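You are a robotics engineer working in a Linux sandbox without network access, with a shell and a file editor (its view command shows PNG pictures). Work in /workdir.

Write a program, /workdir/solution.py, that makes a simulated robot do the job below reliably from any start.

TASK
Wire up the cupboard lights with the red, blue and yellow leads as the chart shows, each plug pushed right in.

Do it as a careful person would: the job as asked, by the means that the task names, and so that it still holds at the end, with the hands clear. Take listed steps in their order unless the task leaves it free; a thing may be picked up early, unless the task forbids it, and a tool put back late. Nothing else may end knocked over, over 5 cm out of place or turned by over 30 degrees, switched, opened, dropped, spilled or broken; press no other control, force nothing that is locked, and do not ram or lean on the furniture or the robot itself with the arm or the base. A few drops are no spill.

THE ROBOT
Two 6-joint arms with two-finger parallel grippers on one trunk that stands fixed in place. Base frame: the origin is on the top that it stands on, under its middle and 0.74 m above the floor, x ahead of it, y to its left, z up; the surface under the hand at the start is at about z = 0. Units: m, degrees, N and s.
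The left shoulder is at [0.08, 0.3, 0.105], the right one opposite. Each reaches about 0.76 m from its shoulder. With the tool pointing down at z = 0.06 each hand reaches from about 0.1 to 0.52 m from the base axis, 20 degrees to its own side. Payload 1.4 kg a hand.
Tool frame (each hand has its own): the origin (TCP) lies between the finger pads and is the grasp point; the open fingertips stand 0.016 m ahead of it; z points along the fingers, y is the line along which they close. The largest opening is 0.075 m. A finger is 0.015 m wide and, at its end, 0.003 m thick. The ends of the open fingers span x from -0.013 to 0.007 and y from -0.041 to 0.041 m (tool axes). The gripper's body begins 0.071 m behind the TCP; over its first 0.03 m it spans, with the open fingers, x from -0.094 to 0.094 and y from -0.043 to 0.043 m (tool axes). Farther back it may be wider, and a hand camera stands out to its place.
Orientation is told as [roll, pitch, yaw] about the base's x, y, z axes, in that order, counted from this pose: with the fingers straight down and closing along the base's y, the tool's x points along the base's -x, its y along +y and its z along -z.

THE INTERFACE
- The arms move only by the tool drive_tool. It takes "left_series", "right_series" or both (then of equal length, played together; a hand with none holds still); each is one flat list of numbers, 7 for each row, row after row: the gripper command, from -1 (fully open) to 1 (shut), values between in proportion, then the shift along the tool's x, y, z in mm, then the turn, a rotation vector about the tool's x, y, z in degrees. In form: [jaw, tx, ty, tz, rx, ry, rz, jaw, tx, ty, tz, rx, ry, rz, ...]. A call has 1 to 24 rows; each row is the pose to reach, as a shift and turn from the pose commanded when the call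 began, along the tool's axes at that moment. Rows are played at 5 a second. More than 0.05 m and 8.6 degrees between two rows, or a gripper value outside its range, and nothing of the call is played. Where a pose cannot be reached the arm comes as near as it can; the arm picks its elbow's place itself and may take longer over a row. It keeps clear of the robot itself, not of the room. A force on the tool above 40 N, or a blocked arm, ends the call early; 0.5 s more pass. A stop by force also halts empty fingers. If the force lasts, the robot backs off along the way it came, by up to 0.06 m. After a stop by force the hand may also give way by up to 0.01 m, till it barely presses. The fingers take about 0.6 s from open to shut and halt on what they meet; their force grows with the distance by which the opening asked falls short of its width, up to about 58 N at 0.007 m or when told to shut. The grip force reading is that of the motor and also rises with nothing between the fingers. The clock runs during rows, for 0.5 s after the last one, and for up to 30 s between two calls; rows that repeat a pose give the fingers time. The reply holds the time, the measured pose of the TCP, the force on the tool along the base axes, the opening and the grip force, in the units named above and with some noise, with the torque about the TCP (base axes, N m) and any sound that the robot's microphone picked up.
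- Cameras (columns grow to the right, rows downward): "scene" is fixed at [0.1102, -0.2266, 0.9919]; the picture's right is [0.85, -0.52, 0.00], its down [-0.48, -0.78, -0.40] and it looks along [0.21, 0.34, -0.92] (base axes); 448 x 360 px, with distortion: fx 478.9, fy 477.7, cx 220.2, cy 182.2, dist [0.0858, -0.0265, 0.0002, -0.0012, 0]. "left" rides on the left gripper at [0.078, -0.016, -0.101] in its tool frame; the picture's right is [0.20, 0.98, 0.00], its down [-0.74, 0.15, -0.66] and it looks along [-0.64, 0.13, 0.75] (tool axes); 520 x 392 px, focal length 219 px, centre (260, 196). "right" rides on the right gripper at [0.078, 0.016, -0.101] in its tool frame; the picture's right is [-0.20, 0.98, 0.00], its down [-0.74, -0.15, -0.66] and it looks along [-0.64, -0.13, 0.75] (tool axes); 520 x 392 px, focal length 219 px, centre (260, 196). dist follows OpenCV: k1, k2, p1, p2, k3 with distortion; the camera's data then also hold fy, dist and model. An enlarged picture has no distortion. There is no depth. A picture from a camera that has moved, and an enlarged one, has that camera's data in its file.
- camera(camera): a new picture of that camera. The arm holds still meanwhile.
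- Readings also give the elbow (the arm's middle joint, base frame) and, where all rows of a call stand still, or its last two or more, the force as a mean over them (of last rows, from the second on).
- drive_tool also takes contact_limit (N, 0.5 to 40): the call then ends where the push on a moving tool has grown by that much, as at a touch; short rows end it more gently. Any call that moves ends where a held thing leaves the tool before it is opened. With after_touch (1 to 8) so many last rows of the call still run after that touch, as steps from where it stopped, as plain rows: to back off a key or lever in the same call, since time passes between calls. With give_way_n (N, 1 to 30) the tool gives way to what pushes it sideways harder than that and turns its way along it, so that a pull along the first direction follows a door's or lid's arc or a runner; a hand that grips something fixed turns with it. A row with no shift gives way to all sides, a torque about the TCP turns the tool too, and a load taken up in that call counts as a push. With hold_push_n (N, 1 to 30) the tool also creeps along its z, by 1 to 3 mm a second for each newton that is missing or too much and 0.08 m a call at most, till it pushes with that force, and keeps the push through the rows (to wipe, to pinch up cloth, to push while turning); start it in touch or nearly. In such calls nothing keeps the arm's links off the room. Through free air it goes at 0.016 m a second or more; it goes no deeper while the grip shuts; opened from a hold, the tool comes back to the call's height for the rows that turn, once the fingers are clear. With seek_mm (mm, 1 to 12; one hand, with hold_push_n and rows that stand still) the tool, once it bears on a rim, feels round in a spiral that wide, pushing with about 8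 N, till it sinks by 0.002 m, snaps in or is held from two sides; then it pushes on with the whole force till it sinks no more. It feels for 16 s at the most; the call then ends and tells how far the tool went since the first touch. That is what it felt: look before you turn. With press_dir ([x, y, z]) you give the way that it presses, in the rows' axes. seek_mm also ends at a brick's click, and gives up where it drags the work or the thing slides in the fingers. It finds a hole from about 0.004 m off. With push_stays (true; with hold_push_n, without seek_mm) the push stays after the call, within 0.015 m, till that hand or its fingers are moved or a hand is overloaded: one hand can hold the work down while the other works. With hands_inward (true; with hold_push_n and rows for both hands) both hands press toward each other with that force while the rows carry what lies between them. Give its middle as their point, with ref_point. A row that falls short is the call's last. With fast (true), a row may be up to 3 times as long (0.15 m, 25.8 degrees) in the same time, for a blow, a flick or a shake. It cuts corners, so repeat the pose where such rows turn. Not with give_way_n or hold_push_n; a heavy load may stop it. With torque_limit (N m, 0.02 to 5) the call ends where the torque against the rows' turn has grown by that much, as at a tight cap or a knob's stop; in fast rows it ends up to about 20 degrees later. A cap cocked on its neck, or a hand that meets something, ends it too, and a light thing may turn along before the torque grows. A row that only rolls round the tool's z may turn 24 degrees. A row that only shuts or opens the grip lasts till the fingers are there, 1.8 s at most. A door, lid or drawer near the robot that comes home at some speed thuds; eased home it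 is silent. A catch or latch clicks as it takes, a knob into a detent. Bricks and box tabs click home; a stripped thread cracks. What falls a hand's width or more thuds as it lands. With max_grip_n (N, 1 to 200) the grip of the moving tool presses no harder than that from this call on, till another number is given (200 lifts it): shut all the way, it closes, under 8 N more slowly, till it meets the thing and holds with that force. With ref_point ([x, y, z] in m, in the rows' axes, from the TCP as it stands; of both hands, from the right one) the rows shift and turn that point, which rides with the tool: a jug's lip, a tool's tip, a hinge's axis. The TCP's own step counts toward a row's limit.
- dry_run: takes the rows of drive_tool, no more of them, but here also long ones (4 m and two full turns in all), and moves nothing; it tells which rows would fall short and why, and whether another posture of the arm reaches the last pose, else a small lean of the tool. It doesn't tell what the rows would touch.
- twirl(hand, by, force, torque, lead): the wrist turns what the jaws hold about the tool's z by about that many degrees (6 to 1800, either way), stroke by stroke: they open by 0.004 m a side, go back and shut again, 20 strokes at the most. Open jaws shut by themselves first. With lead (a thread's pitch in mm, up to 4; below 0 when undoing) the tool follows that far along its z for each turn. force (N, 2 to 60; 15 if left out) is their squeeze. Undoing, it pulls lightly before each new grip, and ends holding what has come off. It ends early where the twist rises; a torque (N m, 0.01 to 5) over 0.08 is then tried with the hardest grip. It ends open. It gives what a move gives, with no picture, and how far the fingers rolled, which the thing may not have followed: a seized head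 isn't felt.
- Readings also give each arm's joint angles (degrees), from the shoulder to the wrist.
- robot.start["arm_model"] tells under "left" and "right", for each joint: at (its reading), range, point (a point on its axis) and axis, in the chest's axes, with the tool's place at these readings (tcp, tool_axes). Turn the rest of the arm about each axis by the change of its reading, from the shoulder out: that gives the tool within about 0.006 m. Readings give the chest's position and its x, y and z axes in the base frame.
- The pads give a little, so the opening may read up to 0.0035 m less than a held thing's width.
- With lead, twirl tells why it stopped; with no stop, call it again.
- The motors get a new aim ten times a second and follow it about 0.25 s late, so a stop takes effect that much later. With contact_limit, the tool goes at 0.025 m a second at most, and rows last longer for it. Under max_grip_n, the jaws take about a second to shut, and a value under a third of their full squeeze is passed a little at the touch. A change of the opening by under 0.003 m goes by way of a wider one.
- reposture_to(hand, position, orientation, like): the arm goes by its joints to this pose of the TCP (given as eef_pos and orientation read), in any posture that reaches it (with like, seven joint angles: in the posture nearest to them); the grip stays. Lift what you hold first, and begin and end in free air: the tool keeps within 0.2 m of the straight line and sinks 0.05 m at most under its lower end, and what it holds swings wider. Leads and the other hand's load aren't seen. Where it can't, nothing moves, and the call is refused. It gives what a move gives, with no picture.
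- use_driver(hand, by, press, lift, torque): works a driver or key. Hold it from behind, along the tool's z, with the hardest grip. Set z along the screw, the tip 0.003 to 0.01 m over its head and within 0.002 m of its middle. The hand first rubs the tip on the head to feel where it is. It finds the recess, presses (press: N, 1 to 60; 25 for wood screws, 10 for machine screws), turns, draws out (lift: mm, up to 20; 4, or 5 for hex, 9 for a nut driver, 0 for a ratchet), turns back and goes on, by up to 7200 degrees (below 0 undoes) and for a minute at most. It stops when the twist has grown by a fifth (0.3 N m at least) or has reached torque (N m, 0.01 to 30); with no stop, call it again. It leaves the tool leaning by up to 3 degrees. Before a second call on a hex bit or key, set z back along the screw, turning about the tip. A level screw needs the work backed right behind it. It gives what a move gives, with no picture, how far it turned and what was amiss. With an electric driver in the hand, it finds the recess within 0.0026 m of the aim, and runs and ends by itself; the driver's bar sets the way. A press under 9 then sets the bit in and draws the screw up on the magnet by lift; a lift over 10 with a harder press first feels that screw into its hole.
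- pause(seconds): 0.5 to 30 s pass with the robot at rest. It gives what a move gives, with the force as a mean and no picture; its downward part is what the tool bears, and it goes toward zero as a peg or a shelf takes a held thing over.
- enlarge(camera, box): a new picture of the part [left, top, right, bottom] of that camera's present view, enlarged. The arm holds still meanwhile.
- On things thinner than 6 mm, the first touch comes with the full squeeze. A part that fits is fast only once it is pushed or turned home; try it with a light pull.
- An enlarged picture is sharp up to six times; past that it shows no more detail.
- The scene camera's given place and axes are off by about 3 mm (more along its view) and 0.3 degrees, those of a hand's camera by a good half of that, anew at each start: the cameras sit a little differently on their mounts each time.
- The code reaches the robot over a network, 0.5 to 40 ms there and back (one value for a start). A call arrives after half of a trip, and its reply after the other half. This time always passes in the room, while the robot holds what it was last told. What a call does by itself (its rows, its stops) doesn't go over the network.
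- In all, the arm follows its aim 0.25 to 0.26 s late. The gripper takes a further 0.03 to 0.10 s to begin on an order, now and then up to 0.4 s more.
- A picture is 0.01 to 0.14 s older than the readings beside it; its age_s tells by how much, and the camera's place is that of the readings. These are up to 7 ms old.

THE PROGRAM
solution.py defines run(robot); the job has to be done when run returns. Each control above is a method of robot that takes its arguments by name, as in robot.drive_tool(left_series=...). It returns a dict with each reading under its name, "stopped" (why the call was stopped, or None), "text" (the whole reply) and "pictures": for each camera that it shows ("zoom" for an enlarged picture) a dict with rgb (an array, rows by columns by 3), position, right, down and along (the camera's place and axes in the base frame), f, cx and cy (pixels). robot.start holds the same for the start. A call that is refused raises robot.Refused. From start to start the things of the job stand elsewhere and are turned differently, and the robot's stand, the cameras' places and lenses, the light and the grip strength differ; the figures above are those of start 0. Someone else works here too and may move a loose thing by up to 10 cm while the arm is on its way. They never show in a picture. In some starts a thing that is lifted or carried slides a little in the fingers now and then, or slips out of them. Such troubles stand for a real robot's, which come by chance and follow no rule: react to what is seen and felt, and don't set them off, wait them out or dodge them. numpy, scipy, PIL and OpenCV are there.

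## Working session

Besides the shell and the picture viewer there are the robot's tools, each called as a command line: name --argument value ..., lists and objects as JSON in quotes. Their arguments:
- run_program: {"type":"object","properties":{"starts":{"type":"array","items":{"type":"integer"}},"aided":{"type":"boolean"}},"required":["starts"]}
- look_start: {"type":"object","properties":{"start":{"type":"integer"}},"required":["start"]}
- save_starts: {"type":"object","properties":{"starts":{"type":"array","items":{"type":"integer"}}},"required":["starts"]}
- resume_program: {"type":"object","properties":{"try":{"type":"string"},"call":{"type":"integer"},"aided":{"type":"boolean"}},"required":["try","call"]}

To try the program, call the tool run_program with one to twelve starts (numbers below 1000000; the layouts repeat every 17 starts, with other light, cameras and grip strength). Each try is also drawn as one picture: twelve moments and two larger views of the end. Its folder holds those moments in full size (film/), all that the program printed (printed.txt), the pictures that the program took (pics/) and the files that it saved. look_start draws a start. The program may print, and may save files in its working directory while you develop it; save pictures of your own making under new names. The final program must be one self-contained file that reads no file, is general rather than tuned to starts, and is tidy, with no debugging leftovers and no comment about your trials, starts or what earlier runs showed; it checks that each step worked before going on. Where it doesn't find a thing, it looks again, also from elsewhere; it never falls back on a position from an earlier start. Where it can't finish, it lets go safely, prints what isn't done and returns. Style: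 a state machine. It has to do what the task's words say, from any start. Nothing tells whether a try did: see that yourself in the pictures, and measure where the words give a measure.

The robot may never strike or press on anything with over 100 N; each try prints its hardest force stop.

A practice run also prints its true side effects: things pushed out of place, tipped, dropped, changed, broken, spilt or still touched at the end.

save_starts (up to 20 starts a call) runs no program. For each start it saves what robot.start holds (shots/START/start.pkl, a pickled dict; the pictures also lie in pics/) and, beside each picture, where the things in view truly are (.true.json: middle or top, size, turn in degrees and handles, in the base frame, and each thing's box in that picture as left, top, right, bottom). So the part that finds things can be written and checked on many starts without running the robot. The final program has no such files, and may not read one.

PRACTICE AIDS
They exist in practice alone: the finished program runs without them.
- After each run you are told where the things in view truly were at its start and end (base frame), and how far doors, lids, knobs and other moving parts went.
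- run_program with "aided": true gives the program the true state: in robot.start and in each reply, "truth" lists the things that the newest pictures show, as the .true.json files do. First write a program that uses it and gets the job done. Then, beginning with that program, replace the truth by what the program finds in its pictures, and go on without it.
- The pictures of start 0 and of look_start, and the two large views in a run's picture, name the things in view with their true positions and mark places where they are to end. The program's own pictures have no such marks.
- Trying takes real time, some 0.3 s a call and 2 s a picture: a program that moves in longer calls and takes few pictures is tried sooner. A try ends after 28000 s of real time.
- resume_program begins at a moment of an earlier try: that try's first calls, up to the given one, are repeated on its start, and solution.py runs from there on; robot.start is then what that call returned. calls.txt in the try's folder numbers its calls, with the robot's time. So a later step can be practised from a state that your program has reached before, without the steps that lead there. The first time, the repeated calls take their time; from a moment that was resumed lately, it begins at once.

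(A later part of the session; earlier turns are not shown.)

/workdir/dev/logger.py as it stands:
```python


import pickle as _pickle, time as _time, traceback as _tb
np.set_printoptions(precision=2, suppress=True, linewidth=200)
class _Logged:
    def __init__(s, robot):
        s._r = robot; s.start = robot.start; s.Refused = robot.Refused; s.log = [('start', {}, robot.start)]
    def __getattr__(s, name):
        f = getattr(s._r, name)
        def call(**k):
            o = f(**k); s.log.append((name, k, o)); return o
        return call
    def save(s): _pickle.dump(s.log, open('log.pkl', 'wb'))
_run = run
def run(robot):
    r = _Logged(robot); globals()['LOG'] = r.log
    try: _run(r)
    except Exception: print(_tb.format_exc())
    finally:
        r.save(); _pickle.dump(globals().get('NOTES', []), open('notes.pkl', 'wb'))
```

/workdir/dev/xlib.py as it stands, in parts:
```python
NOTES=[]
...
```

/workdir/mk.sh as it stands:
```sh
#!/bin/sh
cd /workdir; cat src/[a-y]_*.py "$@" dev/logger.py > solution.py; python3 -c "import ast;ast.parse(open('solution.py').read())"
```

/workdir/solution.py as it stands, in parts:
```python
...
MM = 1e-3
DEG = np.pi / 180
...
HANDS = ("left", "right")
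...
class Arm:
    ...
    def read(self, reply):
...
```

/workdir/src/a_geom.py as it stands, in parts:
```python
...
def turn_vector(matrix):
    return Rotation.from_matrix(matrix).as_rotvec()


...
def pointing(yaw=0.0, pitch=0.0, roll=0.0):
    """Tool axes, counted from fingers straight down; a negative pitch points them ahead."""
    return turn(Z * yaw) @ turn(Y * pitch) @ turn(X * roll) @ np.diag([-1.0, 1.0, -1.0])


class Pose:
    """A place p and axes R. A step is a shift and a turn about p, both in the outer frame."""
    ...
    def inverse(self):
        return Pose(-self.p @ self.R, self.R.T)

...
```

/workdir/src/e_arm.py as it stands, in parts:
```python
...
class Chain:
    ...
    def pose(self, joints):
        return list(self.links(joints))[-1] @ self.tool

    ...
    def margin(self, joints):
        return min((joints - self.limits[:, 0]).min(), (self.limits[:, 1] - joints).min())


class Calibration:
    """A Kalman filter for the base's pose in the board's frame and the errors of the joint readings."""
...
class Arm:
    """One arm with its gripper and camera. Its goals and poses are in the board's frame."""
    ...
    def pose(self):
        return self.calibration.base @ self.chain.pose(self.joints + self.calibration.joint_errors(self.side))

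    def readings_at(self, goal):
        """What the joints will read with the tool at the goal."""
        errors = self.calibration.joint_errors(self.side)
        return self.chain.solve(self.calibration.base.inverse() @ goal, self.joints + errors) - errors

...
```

```bash
cd /workdir; cat dev/x3.py; cat dev/x4.py; cat dev/lib.py dev/drawb.py dev/mkS.py
```

```text
def run(robot):
    cal=Calibration(Pose([-.38,-.07,0]))
    L,R=[Arm(robot,h,cal) for h in HANDS]
    for a in (L,R): print(a.hand,a.view(a.picture,5).marks,cal.base.p,cal.base.heading/DEG)
    for a,colour,sock,sel in ((L,'red','driver OUT',max),(R,'blue','light B IN',min),(R,'red','switch IN',min)):
        sc=robot.camera(camera='scene')
        ts=[t for t in sc['truth'] if t['name']==colour+' plug']
        t=sel(ts,key=lambda t:t['centre'][1]); place=cal.base@np.array(t['centre'])
        a.opening=32*MM; side=-1 if a is L else 1
        a.move(Pose([place[0]-.03,place[1],.08],pointing(0,-10*DEG)))
        v=a.look(); ps=find_plugs(v,colour); print(v.marks,place,[(p.p/MM,p.heading/DEG,s) for p,s in ps])
        plug=min(ps,key=lambda p:norm(p[0].p-place))[0]
        def grasp(plug,h):
            Rt=pointing(plug.heading,-15*DEG); tip=plug@(-X*14.5*MM); tip[2]=h
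            return Pose(tip-Rt@[-.0035,0,.016],Rt)
        for h in (40*MM,18*MM,3*MM):
            g=grasp(plug,h)
            if h>30*MM: a.move(g)
            else: a.nudge(Z*0,g.p)
            v=a.look(); tell(a,'moved %s %d'%(g.p/MM,v.marks))
            v=a.zoom(plug@(-X*.015),130)
            s,gs=search_plug(v,colour,[plug],6*MM); st=lying(v.hit(v.project(gs.p),6.5*MM),gs.heading)
            plug,sh=fit_plug(v,colour,st,st,LYING_DOUBT); print('   plug',plug.p/MM,plug.heading/DEG,sh,s); note(v,plug=plug)
        held=a.pose.inverse()@plug; print('   held0',held.p/MM); held0=held
        a.grip(0); tell(a,'gripped')
        def inhand(held,sig,side=side):
            exp=a.pose@held
            v=a.zoom(exp@(-X*.012),110); exp=a.pose@held
            s,gs=search_plug(v,colour,[exp],5*MM,side)
            Rr=np.kron(np.eye(2),exp.R)
            plug,sh=fit_plug(v,colour,gs,exp,Rr@np.diag((np.array(sig)*np.r_[[MM]*3,[DEG]*3])**2)@Rr.T,side); note(v,plug=plug)
            h=a.pose.inverse()@plug
            fr,_=fit_plug(v,colour,plug,exp,spread(10*MM,10*DEG),side)
            print('   held',h.p/MM,turn_vector(h.R@held0.R.T)/DEG,'%.2f %.2f'%(s,sh),'tip',(plug@(X*PIN_LENGTH)-socket_place(sock))/MM,turn_vector(plug.R)/DEG,v.marks,'free',plug.step_to(fr)/np.r_[[MM]*3,[DEG]*3])
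            return h
        held=inhand(held,(1,3,.3,2,.5,5))
        a.move(a.pose.shifted(Z*.035))
        hole=socket_place(sock)
        def at(x): return Pose(hole+X*(x-PIN_LENGTH))@held.inverse()
        a.move(at(-.035).shifted(Z*.005),at(-.022)); v=a.look(); tell(a,'near %d'%v.marks); held=inhand(held,(.4,.5,.4,1,.5,1))
        a.move(at(-.014)); v=a.look(); tell(a,'near2 %d'%v.marks); tip=held@(X*PIN_LENGTH)
        for x in (-8,-4,-1,2):
            a.nudge(tip,hole+X*x*MM); pre=(a.pose@tip-hole)/MM; v=a.look(); tell(a,'glide %d %d pre %s tip %s'%(x,v.marks,pre,(a.pose@tip-hole)/MM))
        inhand(held,(.4,.5,.4,1,.5,1))
        trim=a.aim-a.joints; Rd=at(0).R
        for F in (2,4,6,9,12,15,18):
            p=a.pose@tip; goal=Pose(p-Rd@tip,Rd); qd=a.readings_at(goal)
            if F>2: trim=trim+.6*(qd-a.joints)
            J=a.chain.slopes(a.joints,a.chain.pose(a.joints)@tip)
            aim=qd+trim+J[:3].T@(cal.base.R.T@X*F)/STIFFNESS
            a.drive(a.playable([a.aim+(aim-a.aim)*s for s in (.3,.65,1,1,1,1)])); v=a.look(); tell(a,'push %d %d tip %s'%(F,v.marks,(a.pose@tip-hole)/MM)); inhand(held,(2,1,2,1,3,1))
        a.drive(a.playable([a.aim+(a.joints-a.aim)*s for s in (.3,.65,1,1,1)])); v=a.look(); tell(a,'relaxed'); h=inhand(held,(2,1,2,1,3,1))
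        a.grip(24*MM); v=a.look(); tell(a,'opened'); h=inhand(h,(2,2,2,3,3,3),0); plug=a.pose@h
        a.move(a.pose.shifted(Z*.04-X*.01)); v=a.look(); tell(a,'up'); inhand(a.pose.inverse()@plug,(2,1,1,3,3,3),0)
        a.move(Pose([-.12,.22 if a is L else -.2,.11],pointing(0,-5*DEG)))
def run(robot):
    cal=Calibration(Pose([-.38,-.07,0]))
    L,R=[Arm(robot,h,cal) for h in HANDS]
    for a in (L,R): print(a.hand,a.view(a.picture,5).marks,cal.base.p/MM,cal.base.heading/DEG)
    for y,yaw,z,x in ((.15,0,.17,-.13),(.21,10,.15,-.11)):
        for a,s in ((L,1),(R,-1)):
            a.move(Pose([x,s*y,z],pointing(s*yaw*DEG,-5*DEG)))
        for a,s in ((L,1),(R,-1)):
            v=a.look(); tell(a,'look %d'%v.marks); note(v)
            for yy in (.06,.27):
                v=a.zoom(np.array([-.07,s*yy,0]),260); tell(a,'zoom %d'%v.marks); note(v)
    print(cal.base.p/MM,cal.base.heading/DEG)
    NOTES.append(dict(base=(cal.base.p,cal.base.R)))
import glob,pickle,sys,time,json
exec(''.join(open(f).read() for f in sorted(glob.glob('/workdir/src/[a-y]_*.py'))),globals())
np.set_printoptions(precision=2,suppress=True,linewidth=200)
def misses_of(v,c,p,side=0):
    pl,o,n=plug_outline(v,p,side); sc=v.f/v.depth(p.p)*MM
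    m,met=edge_misses(v,c,o,n,max(.7*sc,2),max(.4*sc,2)); return o,m/sc,met
def crop_plug(v,c,p,text='',side=0,size=400,half=26):
    sc=v.f/v.depth(p.p)*MM; px=v.project(p@(-X*.017)); K=size/(2*half*sc); h=size/2
    im=cv2.warpAffine(v.rgb.astype(np.uint8),np.array([[K,0,h-K*(px[0]-.5)],[0,K,h-K*(px[1]-.5)]]),(size,size),flags=cv2.INTER_CUBIC)
    o,m,met=misses_of(v,c,p,side)
    for q,k in zip(o,met): cv2.circle(im,tuple(np.round(((q-px)*K+h)*16).astype(int)),10,(0,255,0) if k else (255,0,255),-1,cv2.LINE_AA,4)
    cv2.drawMarker(im,tuple(np.round((v.project(p@(X*PIN_LENGTH))-px)*K+h).astype(int)),(0,255,255),cv2.MARKER_CROSS,6)
    return label(im,text)
def draw_plug(im,view,plug,k=1,col=(0,255,0)):
    pl,o,n=plug_outline(view,plug)
    for p in o[::2]: cv2.circle(im,tuple(np.round((p*k-.5)*16).astype(int)),8,col,-1,cv2.LINE_AA,4)
    p=view.project(plug@(X*PIN_LENGTH)); cv2.drawMarker(im,tuple(np.round(p*k-.5).astype(int)),(0,255,255),cv2.MARKER_CROSS,6)
def tile(ims,cols,out='v/a.png'):
    ims=list(ims)
    while len(ims)%cols: ims.append(ims[0]*0)
    cv2.imwrite(out,np.vstack([np.hstack(ims[i:i+cols]) for i in range(0,len(ims),cols)])[...,::-1])
def label(im,t):
    im=np.ascontiguousarray(im[::-1,::-1]); cv2.putText(im,str(t),(4,16),0,.55,(0,255,0),1); return im
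def draw_bench(B,views,k=1.0,text=''):
    xs=np.arange(70,-300,-1/k)*MM; ys=np.arange(330,-330,-1/k)*MM
    P=np.stack(np.broadcast_arrays(xs[:,None],ys[None],.003),-1); out=np.zeros(P.shape,np.float32); best=np.zeros(P.shape[:2])
    for v in views:
        px=v.project(P); res=v.shows(px)/(abs(P[...,1]-v.pose.p[1])+.2)*(v.pose.p[0]+1); m=res>best; best[m]=res[m]; out[m]=v.sample(v.rgb,px)[m]
    im=np.clip(out*1.2,0,255).astype(np.uint8)
    f=lambda p:(int(round((330-p[1]/MM)*k)),int(round((70-p[0]/MM)*k)))
    for c in TINTS:
        for s in B.strands[c]:
            for p in s[::2]: cv2.circle(im,f(p),0,(255,255,255),-1)
        for p in B.plugs[c]: cv2.arrowedLine(im,f(p@(-X*.025)),f(p@(X*.012)),(0,255,0),1,tipLength=.25)
        for e in B.ends(c):
            if e.plug is None or e.strand is None: cv2.circle(im,f(e.place),8,(255,0,255) if e.plug is None else (0,255,255),1)
    cv2.putText(im,str(text),(4,im.shape[0]-6),0,.5,(0,255,0),1)
    return im,f
exec(open('/workdir/dev/lib.py').read())
S={}
for d in sorted(glob.glob('runs/009_*')+glob.glob('runs/010_*')):
    s=int(d.split('start')[1]); log=pickle.load(open(d+'/log.pkl','rb')); notes=pickle.load(open(d+'/notes.pkl','rb'))
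    base=Pose(*notes[-1]['base']); vs=[]; tr={}
    for n in notes[:-1]:
        name,k,o=log[n['call']]; pic=list(o['pictures'].values())[0]
        vs.append((k['camera'],name,{a:pic[a] for a in('rgb','f','cx','cy')},n['pose']))
        for t in o.get('truth',[]):
            if t['name'].endswith('plug'): tr[tuple(t['centre'])]=(t['name'].split()[0],base@np.array(t['centre']),t['yaw'])
    S[s]=dict(views=vs,truth=list(tr.values()),base=(base.p,base.R))
pickle.dump(S,open('/tmp/S.pkl','wb'))
print([v[2]['rgb'].shape for v in S[17]['views']][:3])
```

```bash
cd /workdir; ls runs; ls /tmp/S.pkl; ls runs/008*; cat runs/008*/printed.txt | cut -c1-220 | head -120
```

```text
002_start1
003_start0
004_start3
005_start1
005_start14
005_start8
006_start14
007_start14
008_start14
009_start17
009_start18
009_start19
009_start20
009_start21
009_start22
009_start23
009_start24
009_start25
010_start26
010_start27
010_start28
010_start29
010_start30
010_start31
010_start32
010_start33
/tmp/S.pkl
calls.txt
film
film.png
log.pkl
notes.pkl
pics
printed.txt
solution.py
left 11 [-0.39 -0.05 -0.  ] -2.6092340602516844
right 5 [-0.37 -0.07 -0.  ] -0.5403366082297956
6 [-0.09  0.19  0.01] [(array([-108.88,  188.31,    6.43]), np.float64(-159.71574751782418), np.float64(0.8145161290322581))]
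6 moved [-88.22 195.94  54.55] 7 [-91.92 194.27  58.81] [  -0.69  -13.73 -129.05] F [-3.6   0.13 -2.2 ] lag [0. 0. 0. 0. 0. 0.] gap 32.6 
   plug [-106.54  189.54    6.38] -157.96544160080978 0.717948717948718 0.73848414
9 moved [-86.13 197.8   32.55] 4 [-84.54 197.67  31.91] [  -7.84  -17.09 -126.33] F [-3.3   0.13 -1.3 ] lag [-0.34  0.4  -0.26 -0.16 -0.17  0.08] gap 32.6 
   plug [-106.04  189.85    6.14] -157.84677027883285 0.7535211267605634 0.7746479
12 moved [-85.65 198.15  17.55] 3 [-81.07 197.3   19.03] [ -10.76  -18.62 -125.44] F [-3.41 -1.17 -0.1 ] lag [-0.24  0.69 -0.09 -0.29 -0.18  0.18] gap 32.6 
   plug [-104.73  189.77    6.13] -156.42810685475078 0.6992481203007519 0.8179804
   held0 [-14.69 -11.18  21.02]
14 gripped [-81.04 197.65  18.9 ] [ -10.91  -18.66 -125.4 ] F [-3.9   0.33 -0.3 ] lag [-0.19  0.53  0.02 -0.35 -0.24  0.25] gap 12.2 
   held [-16.97  -7.15  20.91] [1.26 0.81 3.59] 0.19 0.03 tip [-111.33   95.87  -22.93] [   0.93   -1.04 -160.32] 0 free [ 2.16  0.03  1.61 -0.04  1.71  4.04]
19 near 0 [-59.31  85.6   39.76] [-10.72 -17.88  33.53] F [-4.39  0.74 -1.  ] lag [-0.08  0.5  -0.79 -1.49  0.07  1.16] gap 12.2 
   held [-17.1   -6.82  20.82] [1.46 0.95 3.97] 0.29 0.04 tip [-26.01   1.75  -2.45] [ 0.46  1.27 -1.79] 0 free [ 0.45  0.56  0.32 -2.1  -1.11  1.44]
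22 near2 0 [-53.91  85.51  38.89] [-10.43 -17.77  34.02] F [-6.19  1.65 -1.  ] lag [-0.18  0.81 -1.18 -1.73  1.08  1.71] gap 12.2 
24 glide -8 0 pre [-16.69   2.2   -3.69] tip [-16.69   2.2   -3.69] [-49.51  85.13  39.46] [ -8.95 -16.94  34.24] F [-7.88  2.16 -1.2 ] lag [-0.54  0.51 -1.01 -3.86  1.06  1.37] gap 11.8 
26 glide -4 0 pre [-6.3  -2.62  2.51] tip [-6.3  -2.62  2.51] [-39.16  80.28  45.56] [ -9.67 -16.76  34.79] F [-6.8  -0.25 -0.2 ] lag [-0.83  0.76 -0.56 -4.72  1.53  1.27] gap 11.8 
28 glide -1 2 pre [-3.87 -3.27  0.1 ] tip [-5.82 -4.23 -0.12] [-38.45  78.57  43.42] [ -9.14 -16.08  34.8 ] F [-10.4   -0.22   0.69] lag [-1.13  1.07 -1.23 -4.68  2.24  1.15] gap 11.8 
30 glide 2 3 pre [-3.95 -3.05 -0.12] tip [-3.81 -2.45 -1.14] [-36.    80.08  43.27] [ -8.82 -14.54  35.47] F [-12.41  -1.02   0.79] lag [-1.33  1.12 -0.98 -6.02  3.59  1.12] gap 11.8 
   held [-17.18  -6.61  20.76] [1.59 1.04 4.21] 0.24 0.04 tip [-3.87 -2.28 -1.09] [-0.08  5.07  0.38] 0 free [ 0.56  0.95 -0.52 -1.16  1.15  1.84]
33 push 2 0 tip [-2.62 -3.25 -1.92] [-35.56  79.56  40.91] [-11.18 -16.44  35.96] F [-2.82 -2.28  3.6 ] lag [-0.77 -0.76  0.58 -9.54  5.81  1.17] gap 11.8 
   held [-18.37  -6.4   18.13] [0.72 2.61 4.21] 0.20 0.09 tip [-2.78 -2.25  0.61] [-0.91  3.99  0.17] 0 free [-0.56  0.43  2.54 -2.49 -6.95  5.25]
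36 push 4 1 tip [-2.14 -3.5  -1.53] [-35.37  79.3   40.59] [-11.39 -17.71  35.79] F [-3.72 -2.28  4.7 ] lag [ -1.09  -0.73   0.27 -11.32   6.34   1.27] gap 11.8 
   held [-18.68  -6.16  16.41] [1.6  0.81 4.09] 0.21 0.14 tip [-2.83 -2.15  2.97] [-0.18  0.86  0.13] 0 free [ 0.09  0.34  0.71  1.51 -4.07  1.82]
39 push 6 2 tip [-2.46 -6.5   0.64] [-35.65  75.87  42.72] [-12.09 -17.42  37.03] F [-5.72 -3.37  3.89] lag [ -1.12  -1.09   0.03 -12.97   7.32   1.23] gap 11.8 
   held [-18.37  -6.47  18.04] [0.77 2.4  4.18] 0.26 0.13 tip [-2.69 -5.55  3.29] [-0.99  2.48  1.02] 0 free [ 1.1   1.09 -0.52 -2.   -2.33  0.91]
42 push 9 2 tip [-4.4  -3.52 -2.38] [-37.6   79.48  39.89] [-10.99 -17.63  35.21] F [-8.32 -3.05  3.7 ] lag [ -1.19  -1.28  -0.82 -15.     8.93   0.5 ] gap 11.8 
   held [-18.42  -5.99  15.98] [1.68 0.54 4.29] 0.24 0.17 tip [-5.51 -2.22  2.47] [ 0.24  0.86 -0.48] 0 free [-0.06  0.38  0.87  0.89 -3.58  3.65]
45 push 12 0 tip [-8.64 -3.73 -3.02] [-41.82  79.44  39.32] [-11.33 -17.32  35.2 ] F [-0.6 -0.7  1.4] lag [0. 0. 0. 0. 0. 0.] gap 11.8 stopped in row 6 (left hand): the arm was blocked; the commanded pose is now the meas
   held [-18.24  -6.31  18.11] [0.41 3.05 4.2 ] 0.23 0.11 tip [-8.98 -2.75 -0.61] [-0.45  3.73 -0.62] 0 free [ 1.01  1.91 -0.88 -0.73 -0.94  2.59]
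48 push 15 0 tip [-6.64 -4.05 -1.41] [-40.15  78.5   39.89] [-13.49 -18.21  37.38] F [-0.01 -2.1   1.  ] lag [0. 0. 0. 0. 0. 0.] gap 11.8 stopped in row 9 (left hand): the arm was blocked; the commanded pose is now the m
   held [-18.2   -5.9   17.62] [0.37 3.21 4.26] 0.24 0.13 tip [-7.53 -2.73  1.3 ] [-1.65  1.94  0.79] 0 free [ 0.95  2.88 -0.71  0.05 -2.34  7.49]
51 push 18 0 tip [-6.07 -3.98 -0.94] [-39.64  78.58  40.18] [-13.51 -18.52  37.3 ] F [-0.8 -0.8  0.8] lag [0. 0. 0. 0. 0. 0.] gap 11.8 stopped in row 9 (left hand): the arm was blocked; the commanded pose is now the meas
   held [-18.37  -6.19  16.8 ] [1.23 1.52 4.34] 0.23 0.09 tip [-7.   -2.79  2.93] [-1.28 -0.21  0.72] 0 free [-1.84 -0.05  2.64 -1.71 -4.85  6.45]
54 relaxed [-40.07  78.43  40.03] [-13.44 -18.44  37.32] F [-1.7  -0.69  0.5 ] lag [-0.06 -0.02  0.01 -0.13  0.02 -0.11] gap 11.8 
   held [-18.12  -6.14  18.14] [0.15 3.57 4.26] 0.22 0.12 tip [-7.15 -3.03  1.03] [-1.48  2.21  0.75] 0 free [ 0.73  0.81 -0.27 -0.81 -1.54  1.44]
57 opened [-39.09  77.73  40.36] [-13.77 -18.57  37.36] F [-0.9 -0.4  0.5] lag [-0.1   0.01 -0.05  0.2   0.06 -0.07] gap 24.1 
   held [-15.82  -4.91  19.85] [0.65 3.66 3.19] 0.22 0.12 tip [-7.83 -4.   -1.05] [-2.49  1.73  1.48] 0 free [ 1.03  0.56 -0.59 -6.26 -3.16  8.64]
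60 up [-41.81  78.6   84.76] [-15.49 -20.18  38.71] F [ 0.61  1.2  -2.  ] lag [ 0.13 -0.2  -1.    1.92 -0.4   0.07] gap 24.1 
   held [ 3.41  7.21 60.29] [-0.64  1.83  3.18] 0.22 0.13 tip [-13.44  -4.11  -1.54] [-0.92 -1.38  3.05] 0 free [-0.91  0.67 -1.55  5.12  6.21  2.47]
8 [-0.08 -0.2   0.01] [(array([ -29.23, -100.72,    6.48]), np.float64(-15.701807947280324), np.float64(0.9936708860759493)), (array([ -68.19, -197.9 ,    6.39]), np.float64(-30.161870668967435), np.float64(1.0))]
67 moved [ -87.23 -186.83   54.55] 8 [ -86.44 -184.8    53.83] [  0.03 -15.24 -30.41] F [ 0.29 -0.7   2.  ] lag [ 0.01  0.8   0.6  -0.63  0.42  0.31] gap 32.2 
   plug [ -68.29 -196.38    6.39] -30.981456942470214 0.9793103448275862 0.984158
70 moved [ -87.17 -185.04   32.55] 5 [ -87.35 -185.51   32.74] [ -4.07 -13.68 -29.4 ] F [-2.82 -2.98 -1.51] lag [ 0.01  0.88 -0.93 -0.61  0.36  0.24] gap 32.2 
   plug [ -68.56 -196.03    6.23] -30.993588335796737 0.9852941176470589 0.8490574
73 moved [ -87.43 -184.69   17.55] 5 [ -86.47 -183.59   17.52] [ -6.75 -12.63 -28.58] F [-3.03 -3.47  0.39] lag [ 0.11  0.7  -0.65 -0.55  0.34  0.21] gap 32.2 
   plug [ -68.73 -195.83    6.14] -31.034478263721386 0.8473282442748091 0.577326
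   held0 [-18.43  -0.38  15.94]
75 gripped [ -86.24 -183.23   17.86] [ -6.67 -12.59 -28.58] F [-2.83 -3.48 -0.61] lag [ 0.12  0.69 -0.56 -0.53  0.37  0.24] gap 11.8 
   held [-18.97  -0.42  16.09] [ 2.27 -0.02 -2.19] 0.88 0.79 tip [-60.18  -1.17 -22.65] [ -2.98   1.41 -29.38] 0 free [ 2.32 -2.46 -2.05 -4.14 -1.97  0.33]
79 near 6 [ -53.78 -197.77   40.05] [ -3.52 -13.04   0.15] F [-4.33 -3.36 -0.61] lag [-0.18  0.73 -0.84 -0.78 -0.47 -0.6 ] gap 11.8 
   held [-19.1   -0.45  16.11] [ 3.05  0.1  -2.31] 0.98 0.84 tip [-22.55  -0.15  -0.32] [-0.93  0.29 -0.02] 0 free [ 4.38 -1.24 -2.77 -3.57 -5.4   0.12]
82 near2 6 [ -45.37 -198.51   40.67] [ -2.42 -13.41  -0.08] F [-5.51 -2.35 -1.92] lag [-0.    0.86 -0.98 -0.54 -0.11 -0.18] gap 11.8 
84 glide -8 6 pre [-7.35  0.52  0.1 ] tip [-7.43  0.87 -0.04] [ -38.75 -196.73   40.06] [ -2.36 -13.57  -0.55] F [-5.02 -2.65 -1.32] lag [-0.35  0.77 -0.78 -0.6  -0.23 -0.22] gap 11.8 
86 glide -4 6 pre [-3.56  0.93 -0.09] tip [-4.05  0.75  0.56] [ -35.41 -196.59   40.55] [ -2.35 -13.79  -1.02] F [-4.92 -2.35 -1.12] lag [-0.45  0.64 -0.61 -0.62 -0.22 -0.3 ] gap 11.8 
88 glide -1 7 pre [-2.49 -0.45 -0.39] tip [-2.9  -0.13  0.01] [ -34.21 -197.3    40.08] [ -2.35 -13.64  -1.34] F [-5.73 -2.74 -0.42] lag [-0.43  0.75 -0.75 -0.83 -0.04 -0.26] gap 11.8 
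90 glide 2 7 pre [-2.47 -0.18 -0.37] tip [-2.92 -0.13  0.04] [ -34.13 -197.2    40.4 ] [ -2.12 -13.12  -1.65] F [-7.41 -1.42 -0.53] lag [-0.5   1.13 -1.14 -1.38  0.46 -0.31] gap 11.8 
   held [-19.12  -0.45  16.22] [ 3.74  0.17 -2.5 ] 0.98 0.89 tip [-2.88 -0.13 -0.07] [-0.28  0.29 -1.49] 0 free [ 3.7  -1.1  -2.35 -2.44 -4.58  0.05]
93 push 2 8 tip [-0.74  1.05  1.35] [ -31.97 -196.73   41.72] [ -1.97 -13.09  -0.45] F [-7.32 -1.62 -0.33] lag [-0.55  0.66 -0.71 -3.41  1.52 -0.72] gap 11.8 
   held [-19.63  -0.56  16.51] [ 3.85 -0.81 -2.51] 1.00 0.90 tip [-0.13  0.94  1.22] [-0.24 -0.66 -0.2 ] 0 free [ 3.29 -0.89 -2.01 -2.66 -4.64  0.04]
96 push 4 8 tip [-0.04  1.03  1.38] [ -31.21 -196.73   41.92] [ -2.22 -12.78  -0.35] F [-8.82 -2.4  -2.24] lag [-0.65  0.55 -1.68 -4.34  2.5  -0.33] gap 11.8 
   held [-19.6   -0.56  16.49] [ 3.84 -0.81 -2.49] 1.00 0.89 tip [0.54 0.91 1.26] [-0.46 -0.35 -0.16] 0 free [ 3.16 -0.89 -1.96 -2.56 -4.39  0.01]
99 push 6 8 tip [0.12 1.02 1.4 ] [ -31.06 -196.74   41.92] [ -2.21 -12.82  -0.34] F [-8.9  -0.8  -3.14] lag [-0.82  0.39 -2.07 -5.89  3.46 -0.35] gap 11.8 
   held [-19.61  -0.56  16.49] [ 3.84 -0.82 -2.51] 1.00 0.89 tip [0.7  0.91 1.29] [-0.47 -0.4  -0.14] 0 free [ 3.4  -0.95 -2.1  -2.69 -4.72  0.01]
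102 push 9 8 tip [0.87 0.99 1.49] [ -30.32 -196.74   41.97] [ -2.2  -12.89  -0.42] F [-10.49  -0.68  -3.64] lag [-1.06  0.01 -2.55 -7.88  4.62 -0.43] gap 11.8 
   held [-19.59  -0.56  16.49] [ 3.81 -0.76 -2.48] 1.00 0.89 tip [1.43 0.87 1.37] [-0.41 -0.41 -0.24] 0 free [ 3.22 -0.89 -1.99 -2.68 -4.45  0.02]
105 push 12 8 tip [1.74 1.   1.45] [ -29.48 -196.75   41.86] [ -2.17 -13.02  -0.38] F [-13.8   -2.35  -5.86] lag [-1.42 -0.2  -3.43 -9.98  5.81 -0.41] gap 11.8 
   held [-19.63  -0.57  16.54] [ 3.85 -0.78 -2.52] 1.00 0.89 tip [2.36 0.88 1.28] [-0.44 -0.56 -0.16] 0 free [ 3.16 -0.88 -1.94 -2.52 -4.4   0.  ]
108 push 15 7 tip [2.49 0.95 1.55] [ -28.69 -196.74   42.04] [ -2.22 -12.86  -0.47] F [-17.58  -1.1   -7.18] lag [ -1.78  -0.49  -3.98 -12.     6.9   -0.51] gap 11.8 
   held [-19.57  -0.55  16.43] [ 3.79 -0.78 -2.5 ] 1.00 0.90 tip [3.02 0.85 1.48] [-0.42 -0.4  -0.26] 0 free [ 3.5  -0.96 -2.15 -2.77 -4.93  0.07]
111 push 18 8 tip [6.35 0.86 1.74] [ -24.92 -196.74   42.01] [ -2.08 -13.29  -0.72] F [-16.58  -1.82  -8.67] lag [ -1.84  -1.03  -4.32 -13.93   8.05  -0.57] gap 11.8  heard: snap
   held [-19.51  -0.53  16.49] [ 3.8  -0.52 -2.52] 1.00 0.90 tip [6.83 0.77 1.56] [-0.3  -0.56 -0.49] 0 free [ 3.46 -0.97 -2.11 -2.78 -4.78  0.  ]
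114 relaxed [ -24.95 -196.77   41.97] [ -2.06 -13.36  -0.71] F [ 0.61  0.89 -1.  ] lag [-0.18  0.05 -0.21 -0.46  0.33  0.14] gap 11.8 
   held [-19.53  -0.54  16.51] [ 3.8  -0.55 -2.53] 1.00 0.90 tip [6.84 0.74 1.55] [-0.29 -0.68 -0.47] 0 free [ 3.49 -0.98 -2.13 -2.82 -4.75 -0.02]
117 opened [ -24.83 -196.81   41.96] [ -2.05 -13.34  -0.71] F [-0.3  0.3  0.4] lag [-0.17  0.06 -0.23 -0.45  0.34  0.15] gap 24.1 
   held [-20.52  -0.99  17.63] [ 5.55 -2.17 -2.62] 0.88 0.82 tip [8.16 0.17 0.95] [-2.01 -2.28 -0.66] 0 free [ 0.43 -0.07 -0.24  0.15 -0.72  0.15]
120 up [ -33.54 -197.57   84.29] [ -1.74 -13.41  -1.09] F [ 0.51 -0.01 -1.5 ] lag [ 0.32 -0.68 -0.7   0.53  0.59  0.43] gap 24.1 
   held [-19.03   1.32  60.11] [ 5.17 -2.73 -2.93] 1.00 0.99 tip [7.92 0.22 1.71] [-1.44 -2.85 -0.54] 2 free [-0.34  0.05  0.28 -0.11  0.59 -0.1 ]
9 [-0.07 -0.08  0.01] [(array([-62.28, -81.72,   6.42]), np.float64(-34.663830558037), np.float64(1.0))]
127 moved [-80.39 -69.19  54.55] 5 [-79.54 -67.38  57.29] [  0.73 -14.61 -34.88] F [-2.87 -6.27 -2.1 ] lag [ 0.22  1.12 -1.05  0.54  0.4   0.47] gap 31.8 
   plug [-62.36 -79.95   6.59] -34.80827245898096 0.9931506849315068 1.0
130 moved [-80.44 -67.38  32.55] 4 [-81.09 -68.21  32.3 ] [ -3.34 -14.29 -33.62] F [-3.25 -4.56 -1.4 ] lag [ 0.28  0.98 -0.87  0.21  0.45  0.5 ] gap 31.8 
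   plug [-63.16 -79.7    6.51] -34.470803614187666 0.9927007299270073 1.0
133 moved [-81.32 -67.24  17.55] 2 [-80.62 -67.19  18.19] [ -5.31 -14.2  -33.  ] F [-3.97 -5.75 -1.2 ] lag [ 0.37  1.01 -0.75  0.09  0.45  0.45] gap 31.8 
   plug [-63.44 -79.45   6.38] -34.46969482968007 1.0 0.9796401
   held0 [-17.55   0.62  16.64]
135 gripped [-80.84 -66.92  18.25] [ -5.27 -14.19 -33.01] F [-1.03 -2.49 -0.1 ] lag [ 0.34  1.03 -0.74  0.17  0.46  0.45] gap 11.8 
   held [-18.9   -1.11  16.79] [ 3.58 -0.18 -0.73] 0.81 0.78 tip [-56.09  -5.45 -22.16] [ -3.33   0.59 -34.61] 0 free [-0.09  0.16  0.4  -1.54  0.05  0.09]
139 near 8 [-52.45 -80.3   42.48] [ -2.11 -13.68   0.43] F [-4.45 -4.55 -1.41] lag [-0.15  0.87 -0.57 -0.95 -0.53 -0.7 ] gap 11.8 
   held [-18.99  -0.87  16.6 ] [ 4.58 -0.42 -1.71] 0.91 0.94 tip [-21.08  -0.56   1.89] [-1.45 -0.04  0.32] 0 free [ 1.56 -0.34 -0.89 -2.5  -2.36  0.14]
142 near2 9 [-44.43 -79.26  42.2 ] [ -0.33 -13.81  -0.51] F [-0.5   0.51  2.6 ] lag [-0.16  1.06  0.57 -0.43 -0.34 -0.53] gap 11.8 
144 glide -8 9 pre [-7.82  1.1   0.44] tip [-7.82  1.08  0.35] [-39.18 -78.59  40.99] [ -0.14 -13.66  -0.86] F [-4.84 -3.54 -1.22] lag [-0.28  0.97 -0.68 -0.45 -0.19 -0.37] gap 11.8 
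146 glide -4 8 pre [-4.06 -0.77 -0.08] tip [-3.83 -0.37 -0.07] [-35.17 -79.75  40.55] [ -0.09 -13.69  -1.41] F [-3.74 -3.05 -0.91] lag [-0.19  1.   -0.71 -0.53 -0.18 -0.31] gap 11.8 
148 glide -1 8 pre [-1.67  0.39 -0.69] tip [-1.77  0.23 -0.52] [-33.07 -79.06  40.2 ] [ -0.2  -13.51  -1.52] F [-4.55 -4.04 -1.41] lag [-0.28  0.71 -0.37 -0.88 -0.16 -0.3 ] gap 11.8 
150 glide 2 9 pre [-0.51  0.22  0.74] tip [-0.95  0.55  0.8 ] [-32.19 -78.69  41.68] [  0.02 -13.22  -1.76] F [-3.92 -2.25 -1.01] lag [-0.4   0.91 -1.01 -1.28  0.11 -0.35] gap 11.8 
   held [-18.96  -0.89  16.4 ] [ 5.38 -0.67 -1.82] 0.87 0.83 tip [-1.03  0.52  1.03] [-0.18  0.17 -1.45] 0 free [ 0.86 -0.23 -0.44 -1.17 -1.68  0.01]
153 push 2 9 tip [-0.2   0.43  0.81] [-31.47 -79.25  41.66] [ -0.15 -13.27  -0.83] F [-6.64 -3.72 -2.32] lag [-0.68  0.75 -1.28 -2.38  1.37 -0.64] gap 11.8 
   held [-19.15  -0.9   16.45] [ 5.15 -1.7  -1.88] 0.86 0.82 tip [-0.08  0.42  1.2 ] [-0.14 -0.91 -0.39] 0 free [ 1.23 -0.34 -0.78 -1.53 -1.52 -0.14]
156 push 4 9 tip [0.75 0.43 0.84] [-30.51 -79.33  41.73] [ -0.21 -13.2   -0.67] F [-8.84 -4.5  -2.93] lag [-1.    0.5  -1.44 -3.66  2.62 -0.63] gap 11.8 
   held [-19.13  -0.9   16.42] [ 5.16 -1.7  -1.88] 0.87 0.80 tip [0.86 0.42 1.24] [-0.21 -0.83 -0.25] 0 free [ 0.57 -0.19 -0.38 -1.34 -0.55 -0.17]
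159 push 6 9 tip [1.15 0.44 0.86] [-30.1  -79.44  41.78] [ -0.26 -13.14  -0.41] F [-10.42  -2.68  -3.24] lag [-1.51  0.39 -1.77 -4.81  3.82 -0.56] gap 11.8 
   held [-19.11  -0.89  16.4 ] [ 5.11 -1.63 -1.86] 0.86 0.80 tip [1.22 0.44 1.27] [-0.2 -0.7 -0. ] 0 free [ 1.3  -0.34 -0.82 -1.51 -1.63 -0.11]
162 push 9 10 tip [2.52 0.36 0.83] [-28.75 -79.48  41.7 ] [ -0.2  -13.23  -0.51] F [-11.82  -2.96  -3.55] lag [-2.07  0.12 -2.22 -6.48  5.44 -0.48] gap 11.8 
   held [-19.02  -0.87  16.32] [ 5.09 -1.47 -1.86] 0.87 0.77 tip [2.49 0.38 1.27] [-0.12 -0.64 -0.1 ] 0 free [ 0.65 -0.21 -0.42 -1.35 -0.69 -0.18]
165 push 12 10 tip [3.41 0.45 0.88] [-27.8  -79.35  41.92] [ -0.04 -12.93  -0.69] F [-15.92  -2.92  -4.47] lag [-2.69 -0.14 -2.65 -8.42  7.27 -0.63] gap 11.8 
   held [-19.11  -0.89  16.36] [ 5.11 -1.72 -1.88] 0.86 0.78 tip [3.47 0.45 1.34] [ 0.01 -0.58 -0.21] 0 free [ 0.67 -0.21 -0.44 -1.32 -0.69 -0.17]
168 push 15 10 tip [7.85 0.35 0.85] [-23.4  -79.31  41.78] [  0.24 -13.14  -1.12] F [-13.3   -0.75  -2.96] lag [-3.01 -0.51 -2.86 -9.99  9.11 -0.67] gap 11.8  heard: snap
   held [-19.11  -0.91  16.53] [ 5.08 -1.39 -1.85] 0.86 0.80 tip [7.95 0.32 1.09] [ 0.32 -0.47 -0.62] 0 free [ 1.44 -0.37 -0.92 -1.53 -1.83 -0.09]
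171 push 18 10 tip [7.88 0.37 0.84] [-23.25 -79.5   42.06] [ -0.26 -12.6   -0.43] F [-20.9   -1.97  -6.29] lag [ -3.98  -0.66  -3.47 -12.33  10.88  -0.74] gap 11.8 
   held [-19.19  -0.93  16.65] [ 5.11 -1.45 -1.85] 0.88 0.81 tip [8.1  0.31 1.  ] [-0.2   0.02 -0.05] 0 free [ 1.64 -0.42 -1.05 -1.6  -2.13 -0.07]
174 relaxed [-23.29 -79.55  42.02] [ -0.25 -12.63  -0.39] F [-0.51 -1.2  -1.  ] lag [-0.33  0.12 -0.24 -0.33  0.55  0.18] gap 11.8 
   held [-19.12  -0.91  16.53] [ 5.09 -1.42 -1.86] 0.90 0.78 tip [7.97 0.32 1.07] [-0.17  0.01  0.02] 0 free [ 1.87 -0.45 -1.19 -1.71 -2.51 -0.03]
177 opened [-23.12 -79.59  42.05] [ -0.26 -12.63  -0.43] F [-0.31 -0.6  -0.3 ] lag [-0.3   0.12 -0.24 -0.32  0.55  0.22] gap 24.1 
   held [-19.1   -0.79  16.62] [ 4.5  -2.1  -1.93] 1.00 0.94 tip [8.14 0.4  1.12] [ 0.37 -0.66  0.2 ] 0 free [ 0.21 -0.02 -0.12  0.15 -0.32  0.08]
180 up [-30.17 -81.62  82.53] [ -0.08 -12.67  -0.88] F [ 0.2  -1.51 -3.8 ] lag [ 0.55 -1.01 -0.62  0.38  0.62  0.5 ] gap 24.1 
   held [-16.86   1.43  57.01] [ 4.18 -2.54 -2.11] 1.00 0.99 tip [7.8  0.27 1.79] [ 0.84 -1.12  0.07] 2 free [-0.24  0.03  0.25 -0.17  0.21 -0.04]
```

View /workdir/v/a.png

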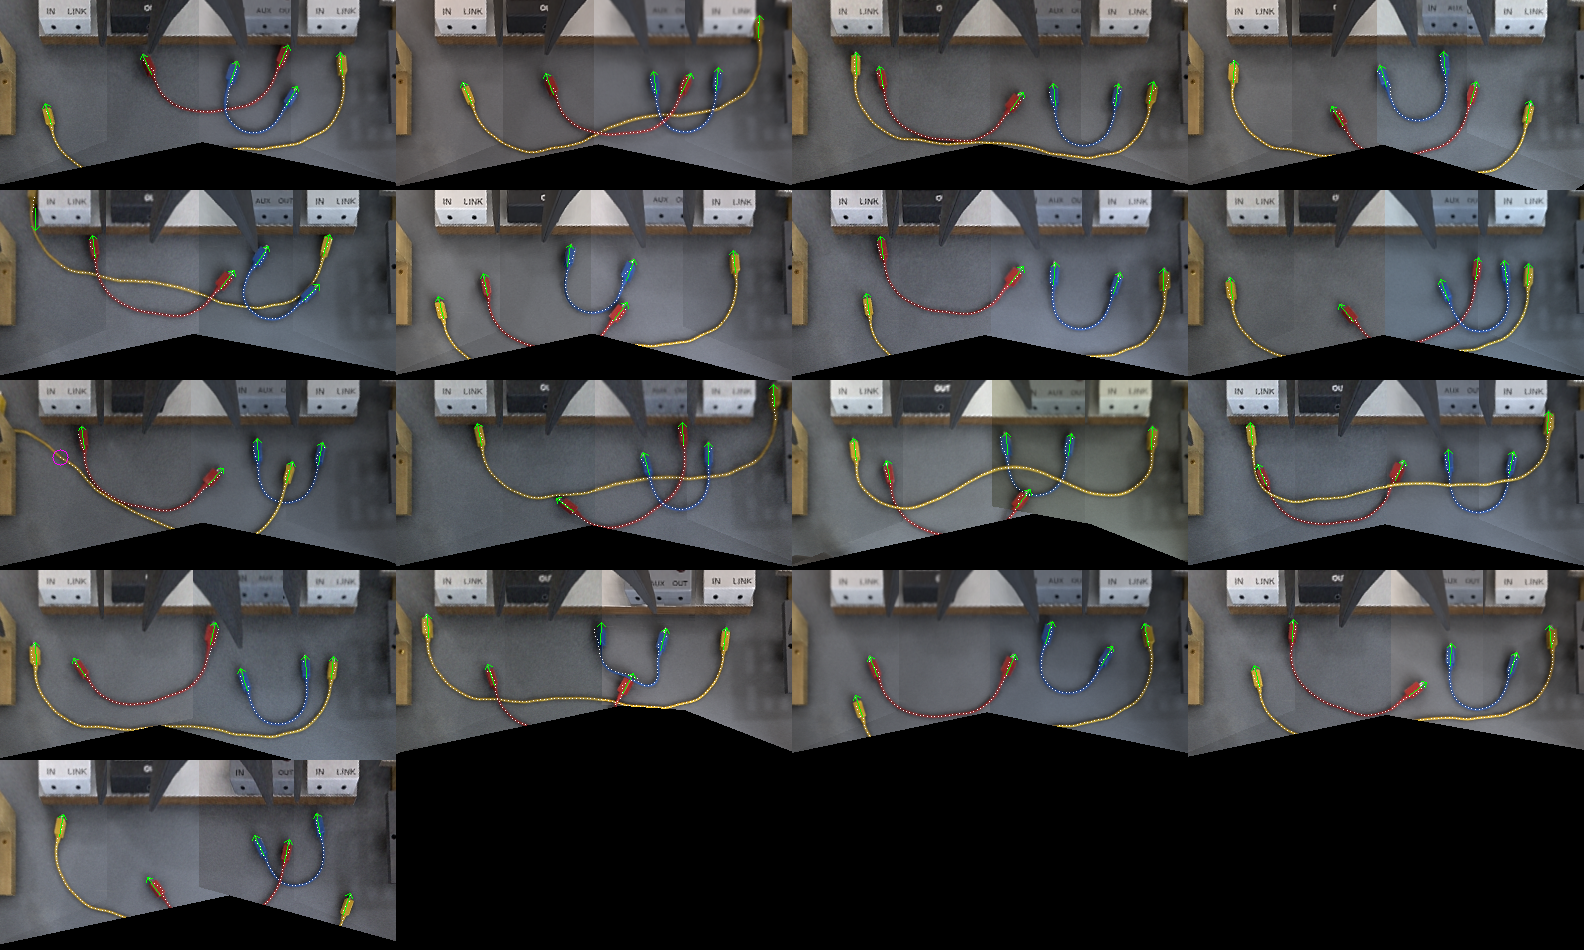

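View /workdir/start0/pics/000_scene.png

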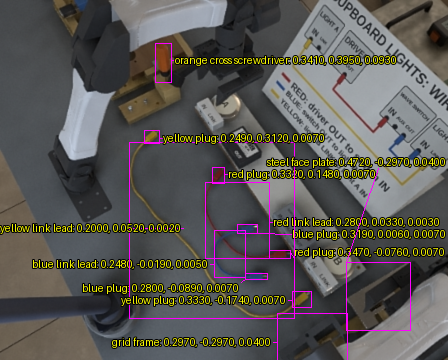

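```bash
cd /workdir; grep -l dry_run dev/*.py runs/*/solution.py runs/*/calls.txt 2>/dev/null; cat > /tmp/t.py <<'E'
exec(open('/workdir/dev/lib.py').read())
log=pickle.load(open('runs/008_start14/log.pkl','rb'))
for n,k,o in log:
    if 'snap' in o.get('text',''): print({a:b for a,b in o.items() if a not in('pictures','truth')}); break
st=log[0][2]
for h in HANDS:
    m=st['arm_model'][h]; print(h,np.array(m['range']).tolist(),np.array(m['at'])); print(np.array(m['point'])); print(np.array(m['axis']))
print([k for k in st])
print([ (t['name'],t['centre'],t.get('size')) for t in log[3][2].get('truth',[])])
E
python3 /tmp/t.py; cat runs/008_start14/calls.txt | tail -3
```

```text
{'stopped': None, 'text': "clock: 94.4\nleft_eef_pos: [0.2604, 0.2804, 0.1151]\nleft_orientation: [-3.6, -7.7, 4.3]\nleft_contact_force: [1.8, -0.2, -0.7]\nleft_mean force: [0.85, -0.25, -1.0]\nleft_moment: [-0.02, -0.06, 0.04]\nleft_finger_gap: 0.0241\nleft_grasp_force: 0.1\nleft_joint angles: [2.0, -13.4, 0.0, 117.9, 67.5, 87.3, 6.2]\nleft_elbow: [0.0191, 0.301, 0.3621]\nright_eef_pos: [0.3579, -0.1347, 0.0443]\nright_orientation: [-0.9, -13.4, -4.4]\nright_contact_force: [-16.6, -2.0, -8.6]\nright_mean force: [-16.77, -0.29, -8.5]\nright_moment: [0.07, 0.19, -0.01]\nright_finger_gap: 0.0118\nright_grasp_force: 53.9\nright_joint angles: [29.0, 15.3, 0.0, 104.8, 49.1, 98.1, 32.7]\nright_elbow: [0.138, -0.2571, 0.3602]\nright joints allow a turn about the tool's z of: [80.0, -150.0]\nchest position: [0.0001, 0.0, 0.1051]\nchest axes: [[1.0, 0.0, -0.0001], [0.0, 1.0, 0.0], [0.0001, 0.0, 1.0]]\nheard: snap\nstops so far: 3", 'clock': 94.4, 'left_eef_pos': [0.2604, 0.2804, 0.1151], 'left_orientation': [-3.6, -7.7, 4.3], 'left_contact_force': [1.8, -0.2, -0.7], 'left_mean force': [0.85, -0.25, -1.0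], 'left_moment': [-0.02, -0.06, 0.04], 'left_finger_gap': 0.0241, 'left_grasp_force': 0.1, 'left_joint angles': [2.0, -13.4, 0.0, 117.9, 67.5, 87.3, 6.2], 'left_elbow': [0.0191, 0.301, 0.3621], 'right_eef_pos': [0.3579, -0.1347, 0.0443], 'right_orientation': [-0.9, -13.4, -4.4], 'right_contact_force': [-16.6, -2.0, -8.6], 'right_mean force': [-16.77, -0.29, -8.5], 'right_moment': [0.07, 0.19, -0.01], 'right_finger_gap': 0.0118, 'right_grasp_force': 53.9, 'right_joint angles': [29.0, 15.3, 0.0, 104.8, 49.1, 98.1, 32.7], 'right_elbow': [0.138, -0.2571, 0.3602], "right joints allow a turn about the tool's z of": [80.0, -150.0], 'chest position': [0.0001, 0.0, 0.1051], 'chest axes': [[1.0, 0.0, -0.0001], [0.0, 1.0, 0.0], [0.0001, 0.0, 1.0]], 'heard': 'snap', 'stops so far': 3}
left [[-148.0, 173.0], [-88.0, 118.0], [0.0, 0.0], [2.0, 175.0], [-88.0, 88.0], [2.0, 178.0], [-118.0, 118.0]] [ 0.55 25.21  0.   76.21 79.14 89.44  0.81]
[[ 0.06  0.3  -0.04]
 [ 0.08  0.3   0.  ]
 [ 0.08  0.3   0.  ]
 [ 0.19  0.3   0.24]
 [ 0.44  0.3   0.25]
 [ 0.48  0.3   0.17]
 [ 0.44  0.3   0.14]]
[[ 0.    0.   -1.  ]
 [ 0.01  1.    0.  ]
 [ 0.    0.    0.  ]
 [ 0.01  1.    0.  ]
 [ 0.01  1.    0.  ]
 [ 1.   -0.01 -0.01]
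 [ 0.01  0.01  1.  ]]
right [[-148.0, 173.0], [-88.0, 118.0], [0.0, 0.0], [2.0, 175.0], [-88.0, 88.0], [2.0, 178.0], [-118.0, 118.0]] [ 0.4  25.94  0.   73.55 81.75 89.48  0.81]
[[ 0.06 -0.3  -0.04]
 [ 0.08 -0.3   0.  ]
 [ 0.08 -0.3   0.  ]
 [ 0.2  -0.3   0.24]
 [ 0.45 -0.3   0.26]
 [ 0.48 -0.3   0.18]
 [ 0.44 -0.3   0.15]]
[[ 0.    0.    1.  ]
 [-0.01  1.    0.  ]
 [ 0.    0.    0.  ]
 [-0.01  1.    0.  ]
 [-0.01  1.    0.  ]
 [-1.   -0.01  0.02]
 [-0.02  0.01 -1.  ]]
['stopped', 'text', 'clock', 'left_eef_pos', 'left_orientation', 'left_contact_force', 'left_moment', 'left_finger_gap', 'left_grasp_force', 'left_joint angles', 'left_elbow', 'right_eef_pos', 'right_orientation', 'right_contact_force', 'right_moment', 'right_finger_gap', 'right_grasp_force', 'right_joint angles', 'right_elbow', 'chest position', 'chest axes', 'truth', 'pictures', 'arm_model']
[('red link lead', [0.221, 0.145, 0.003], None), ('red plug', [0.278, 0.257, 0.007], [0.013, 0.013, 0.046]), ('red plug', [0.283, 0.032, 0.007], [0.013, 0.013, 0.046]), ('blue link lead', [0.265, -0.057, 0.003], None), ('blue plug', [0.335, -0.032, 0.007], [0.013, 0.013, 0.046]), ('blue plug', [0.297, -0.127, 0.007], [0.013, 0.013, 0.046]), ('yellow link lead', [0.182, 0.018, 0.002], None), ('yellow plug', [0.212, 0.281, 0.007], [0.013, 0.013, 0.046]), ('yellow plug', [0.332, -0.197, 0.007], [0.013, 0.013, 0.046]), ('steel face plate', [0.472, -0.297, 0.04], [0.148, 0.148, 0.008]), ('grid frame', [0.297, -0.297, 0.04], [0.132, 0.128, 0.008]), ('hinge screw', [0.24, 0.395, 0.018], [0.009, 0.009, 0.017]), ('hinge screw', [0.28, 0.395, 0.018], [0.009, 0.009, 0.017]), ('brown fuse carrier', [0.457, -0.421, 0.016], [0.014, 0.027, 0.021]), ('orange cross screwdriver', [0.341, 0.395, 0.093], [0.029, 0.029, 0.174]), ('red fuse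 carrier', [0.457, -0.465, 0.016], [0.014, 0.027, 0.021])]
180 144.1 s camera
181 144.1 s enlarge
182 146.9 s drive_tool
```

```bash
cd /workdir; cat > dev/x5.py <<'E'
def run(robot):
    cal=Calibration(Pose([-.38,-.06,0]))
    L,R=[Arm(robot,h,cal) for h in HANDS]
    def dry(a,goal):
        row=a.chain.pose(a.aim).inverse()@(cal.base.inverse()@goal)
        return robot.dry_run(**{a.hand+'_series':[float(n) for n in (0,*row.p/MM,*turn_vector(row.R)/DEG)]})
    def grasp(x,y,hd,pitch=-15,h=3):
        Rt=pointing(hd*DEG,pitch*DEG); return Pose(np.array([x,y,h])*MM-Rt@[-.0035,0,.016],Rt)
    o=dry(L,grasp(-100,200,0)); print({k:v for k,v in o.items() if k!='pictures'})
    out=[]
    for a,ys in ((L,(-40,60,160,240)),(R,(40,-60,-160,-250))):
        for y in ys:
            for x in (-140,-170,-200,-230,-260):
                for hd in (-45,0,45):
                    g=grasp(x,y,hd); o=dry(a,g); q=a.readings_at(g)
                    out.append((a.hand,x,y,hd,q/DEG,a.chain.margin(q)/DEG,o['text']))
    NOTES.extend(out)
E
./mk.sh dev/x5.py
```

```text
(no output)
```

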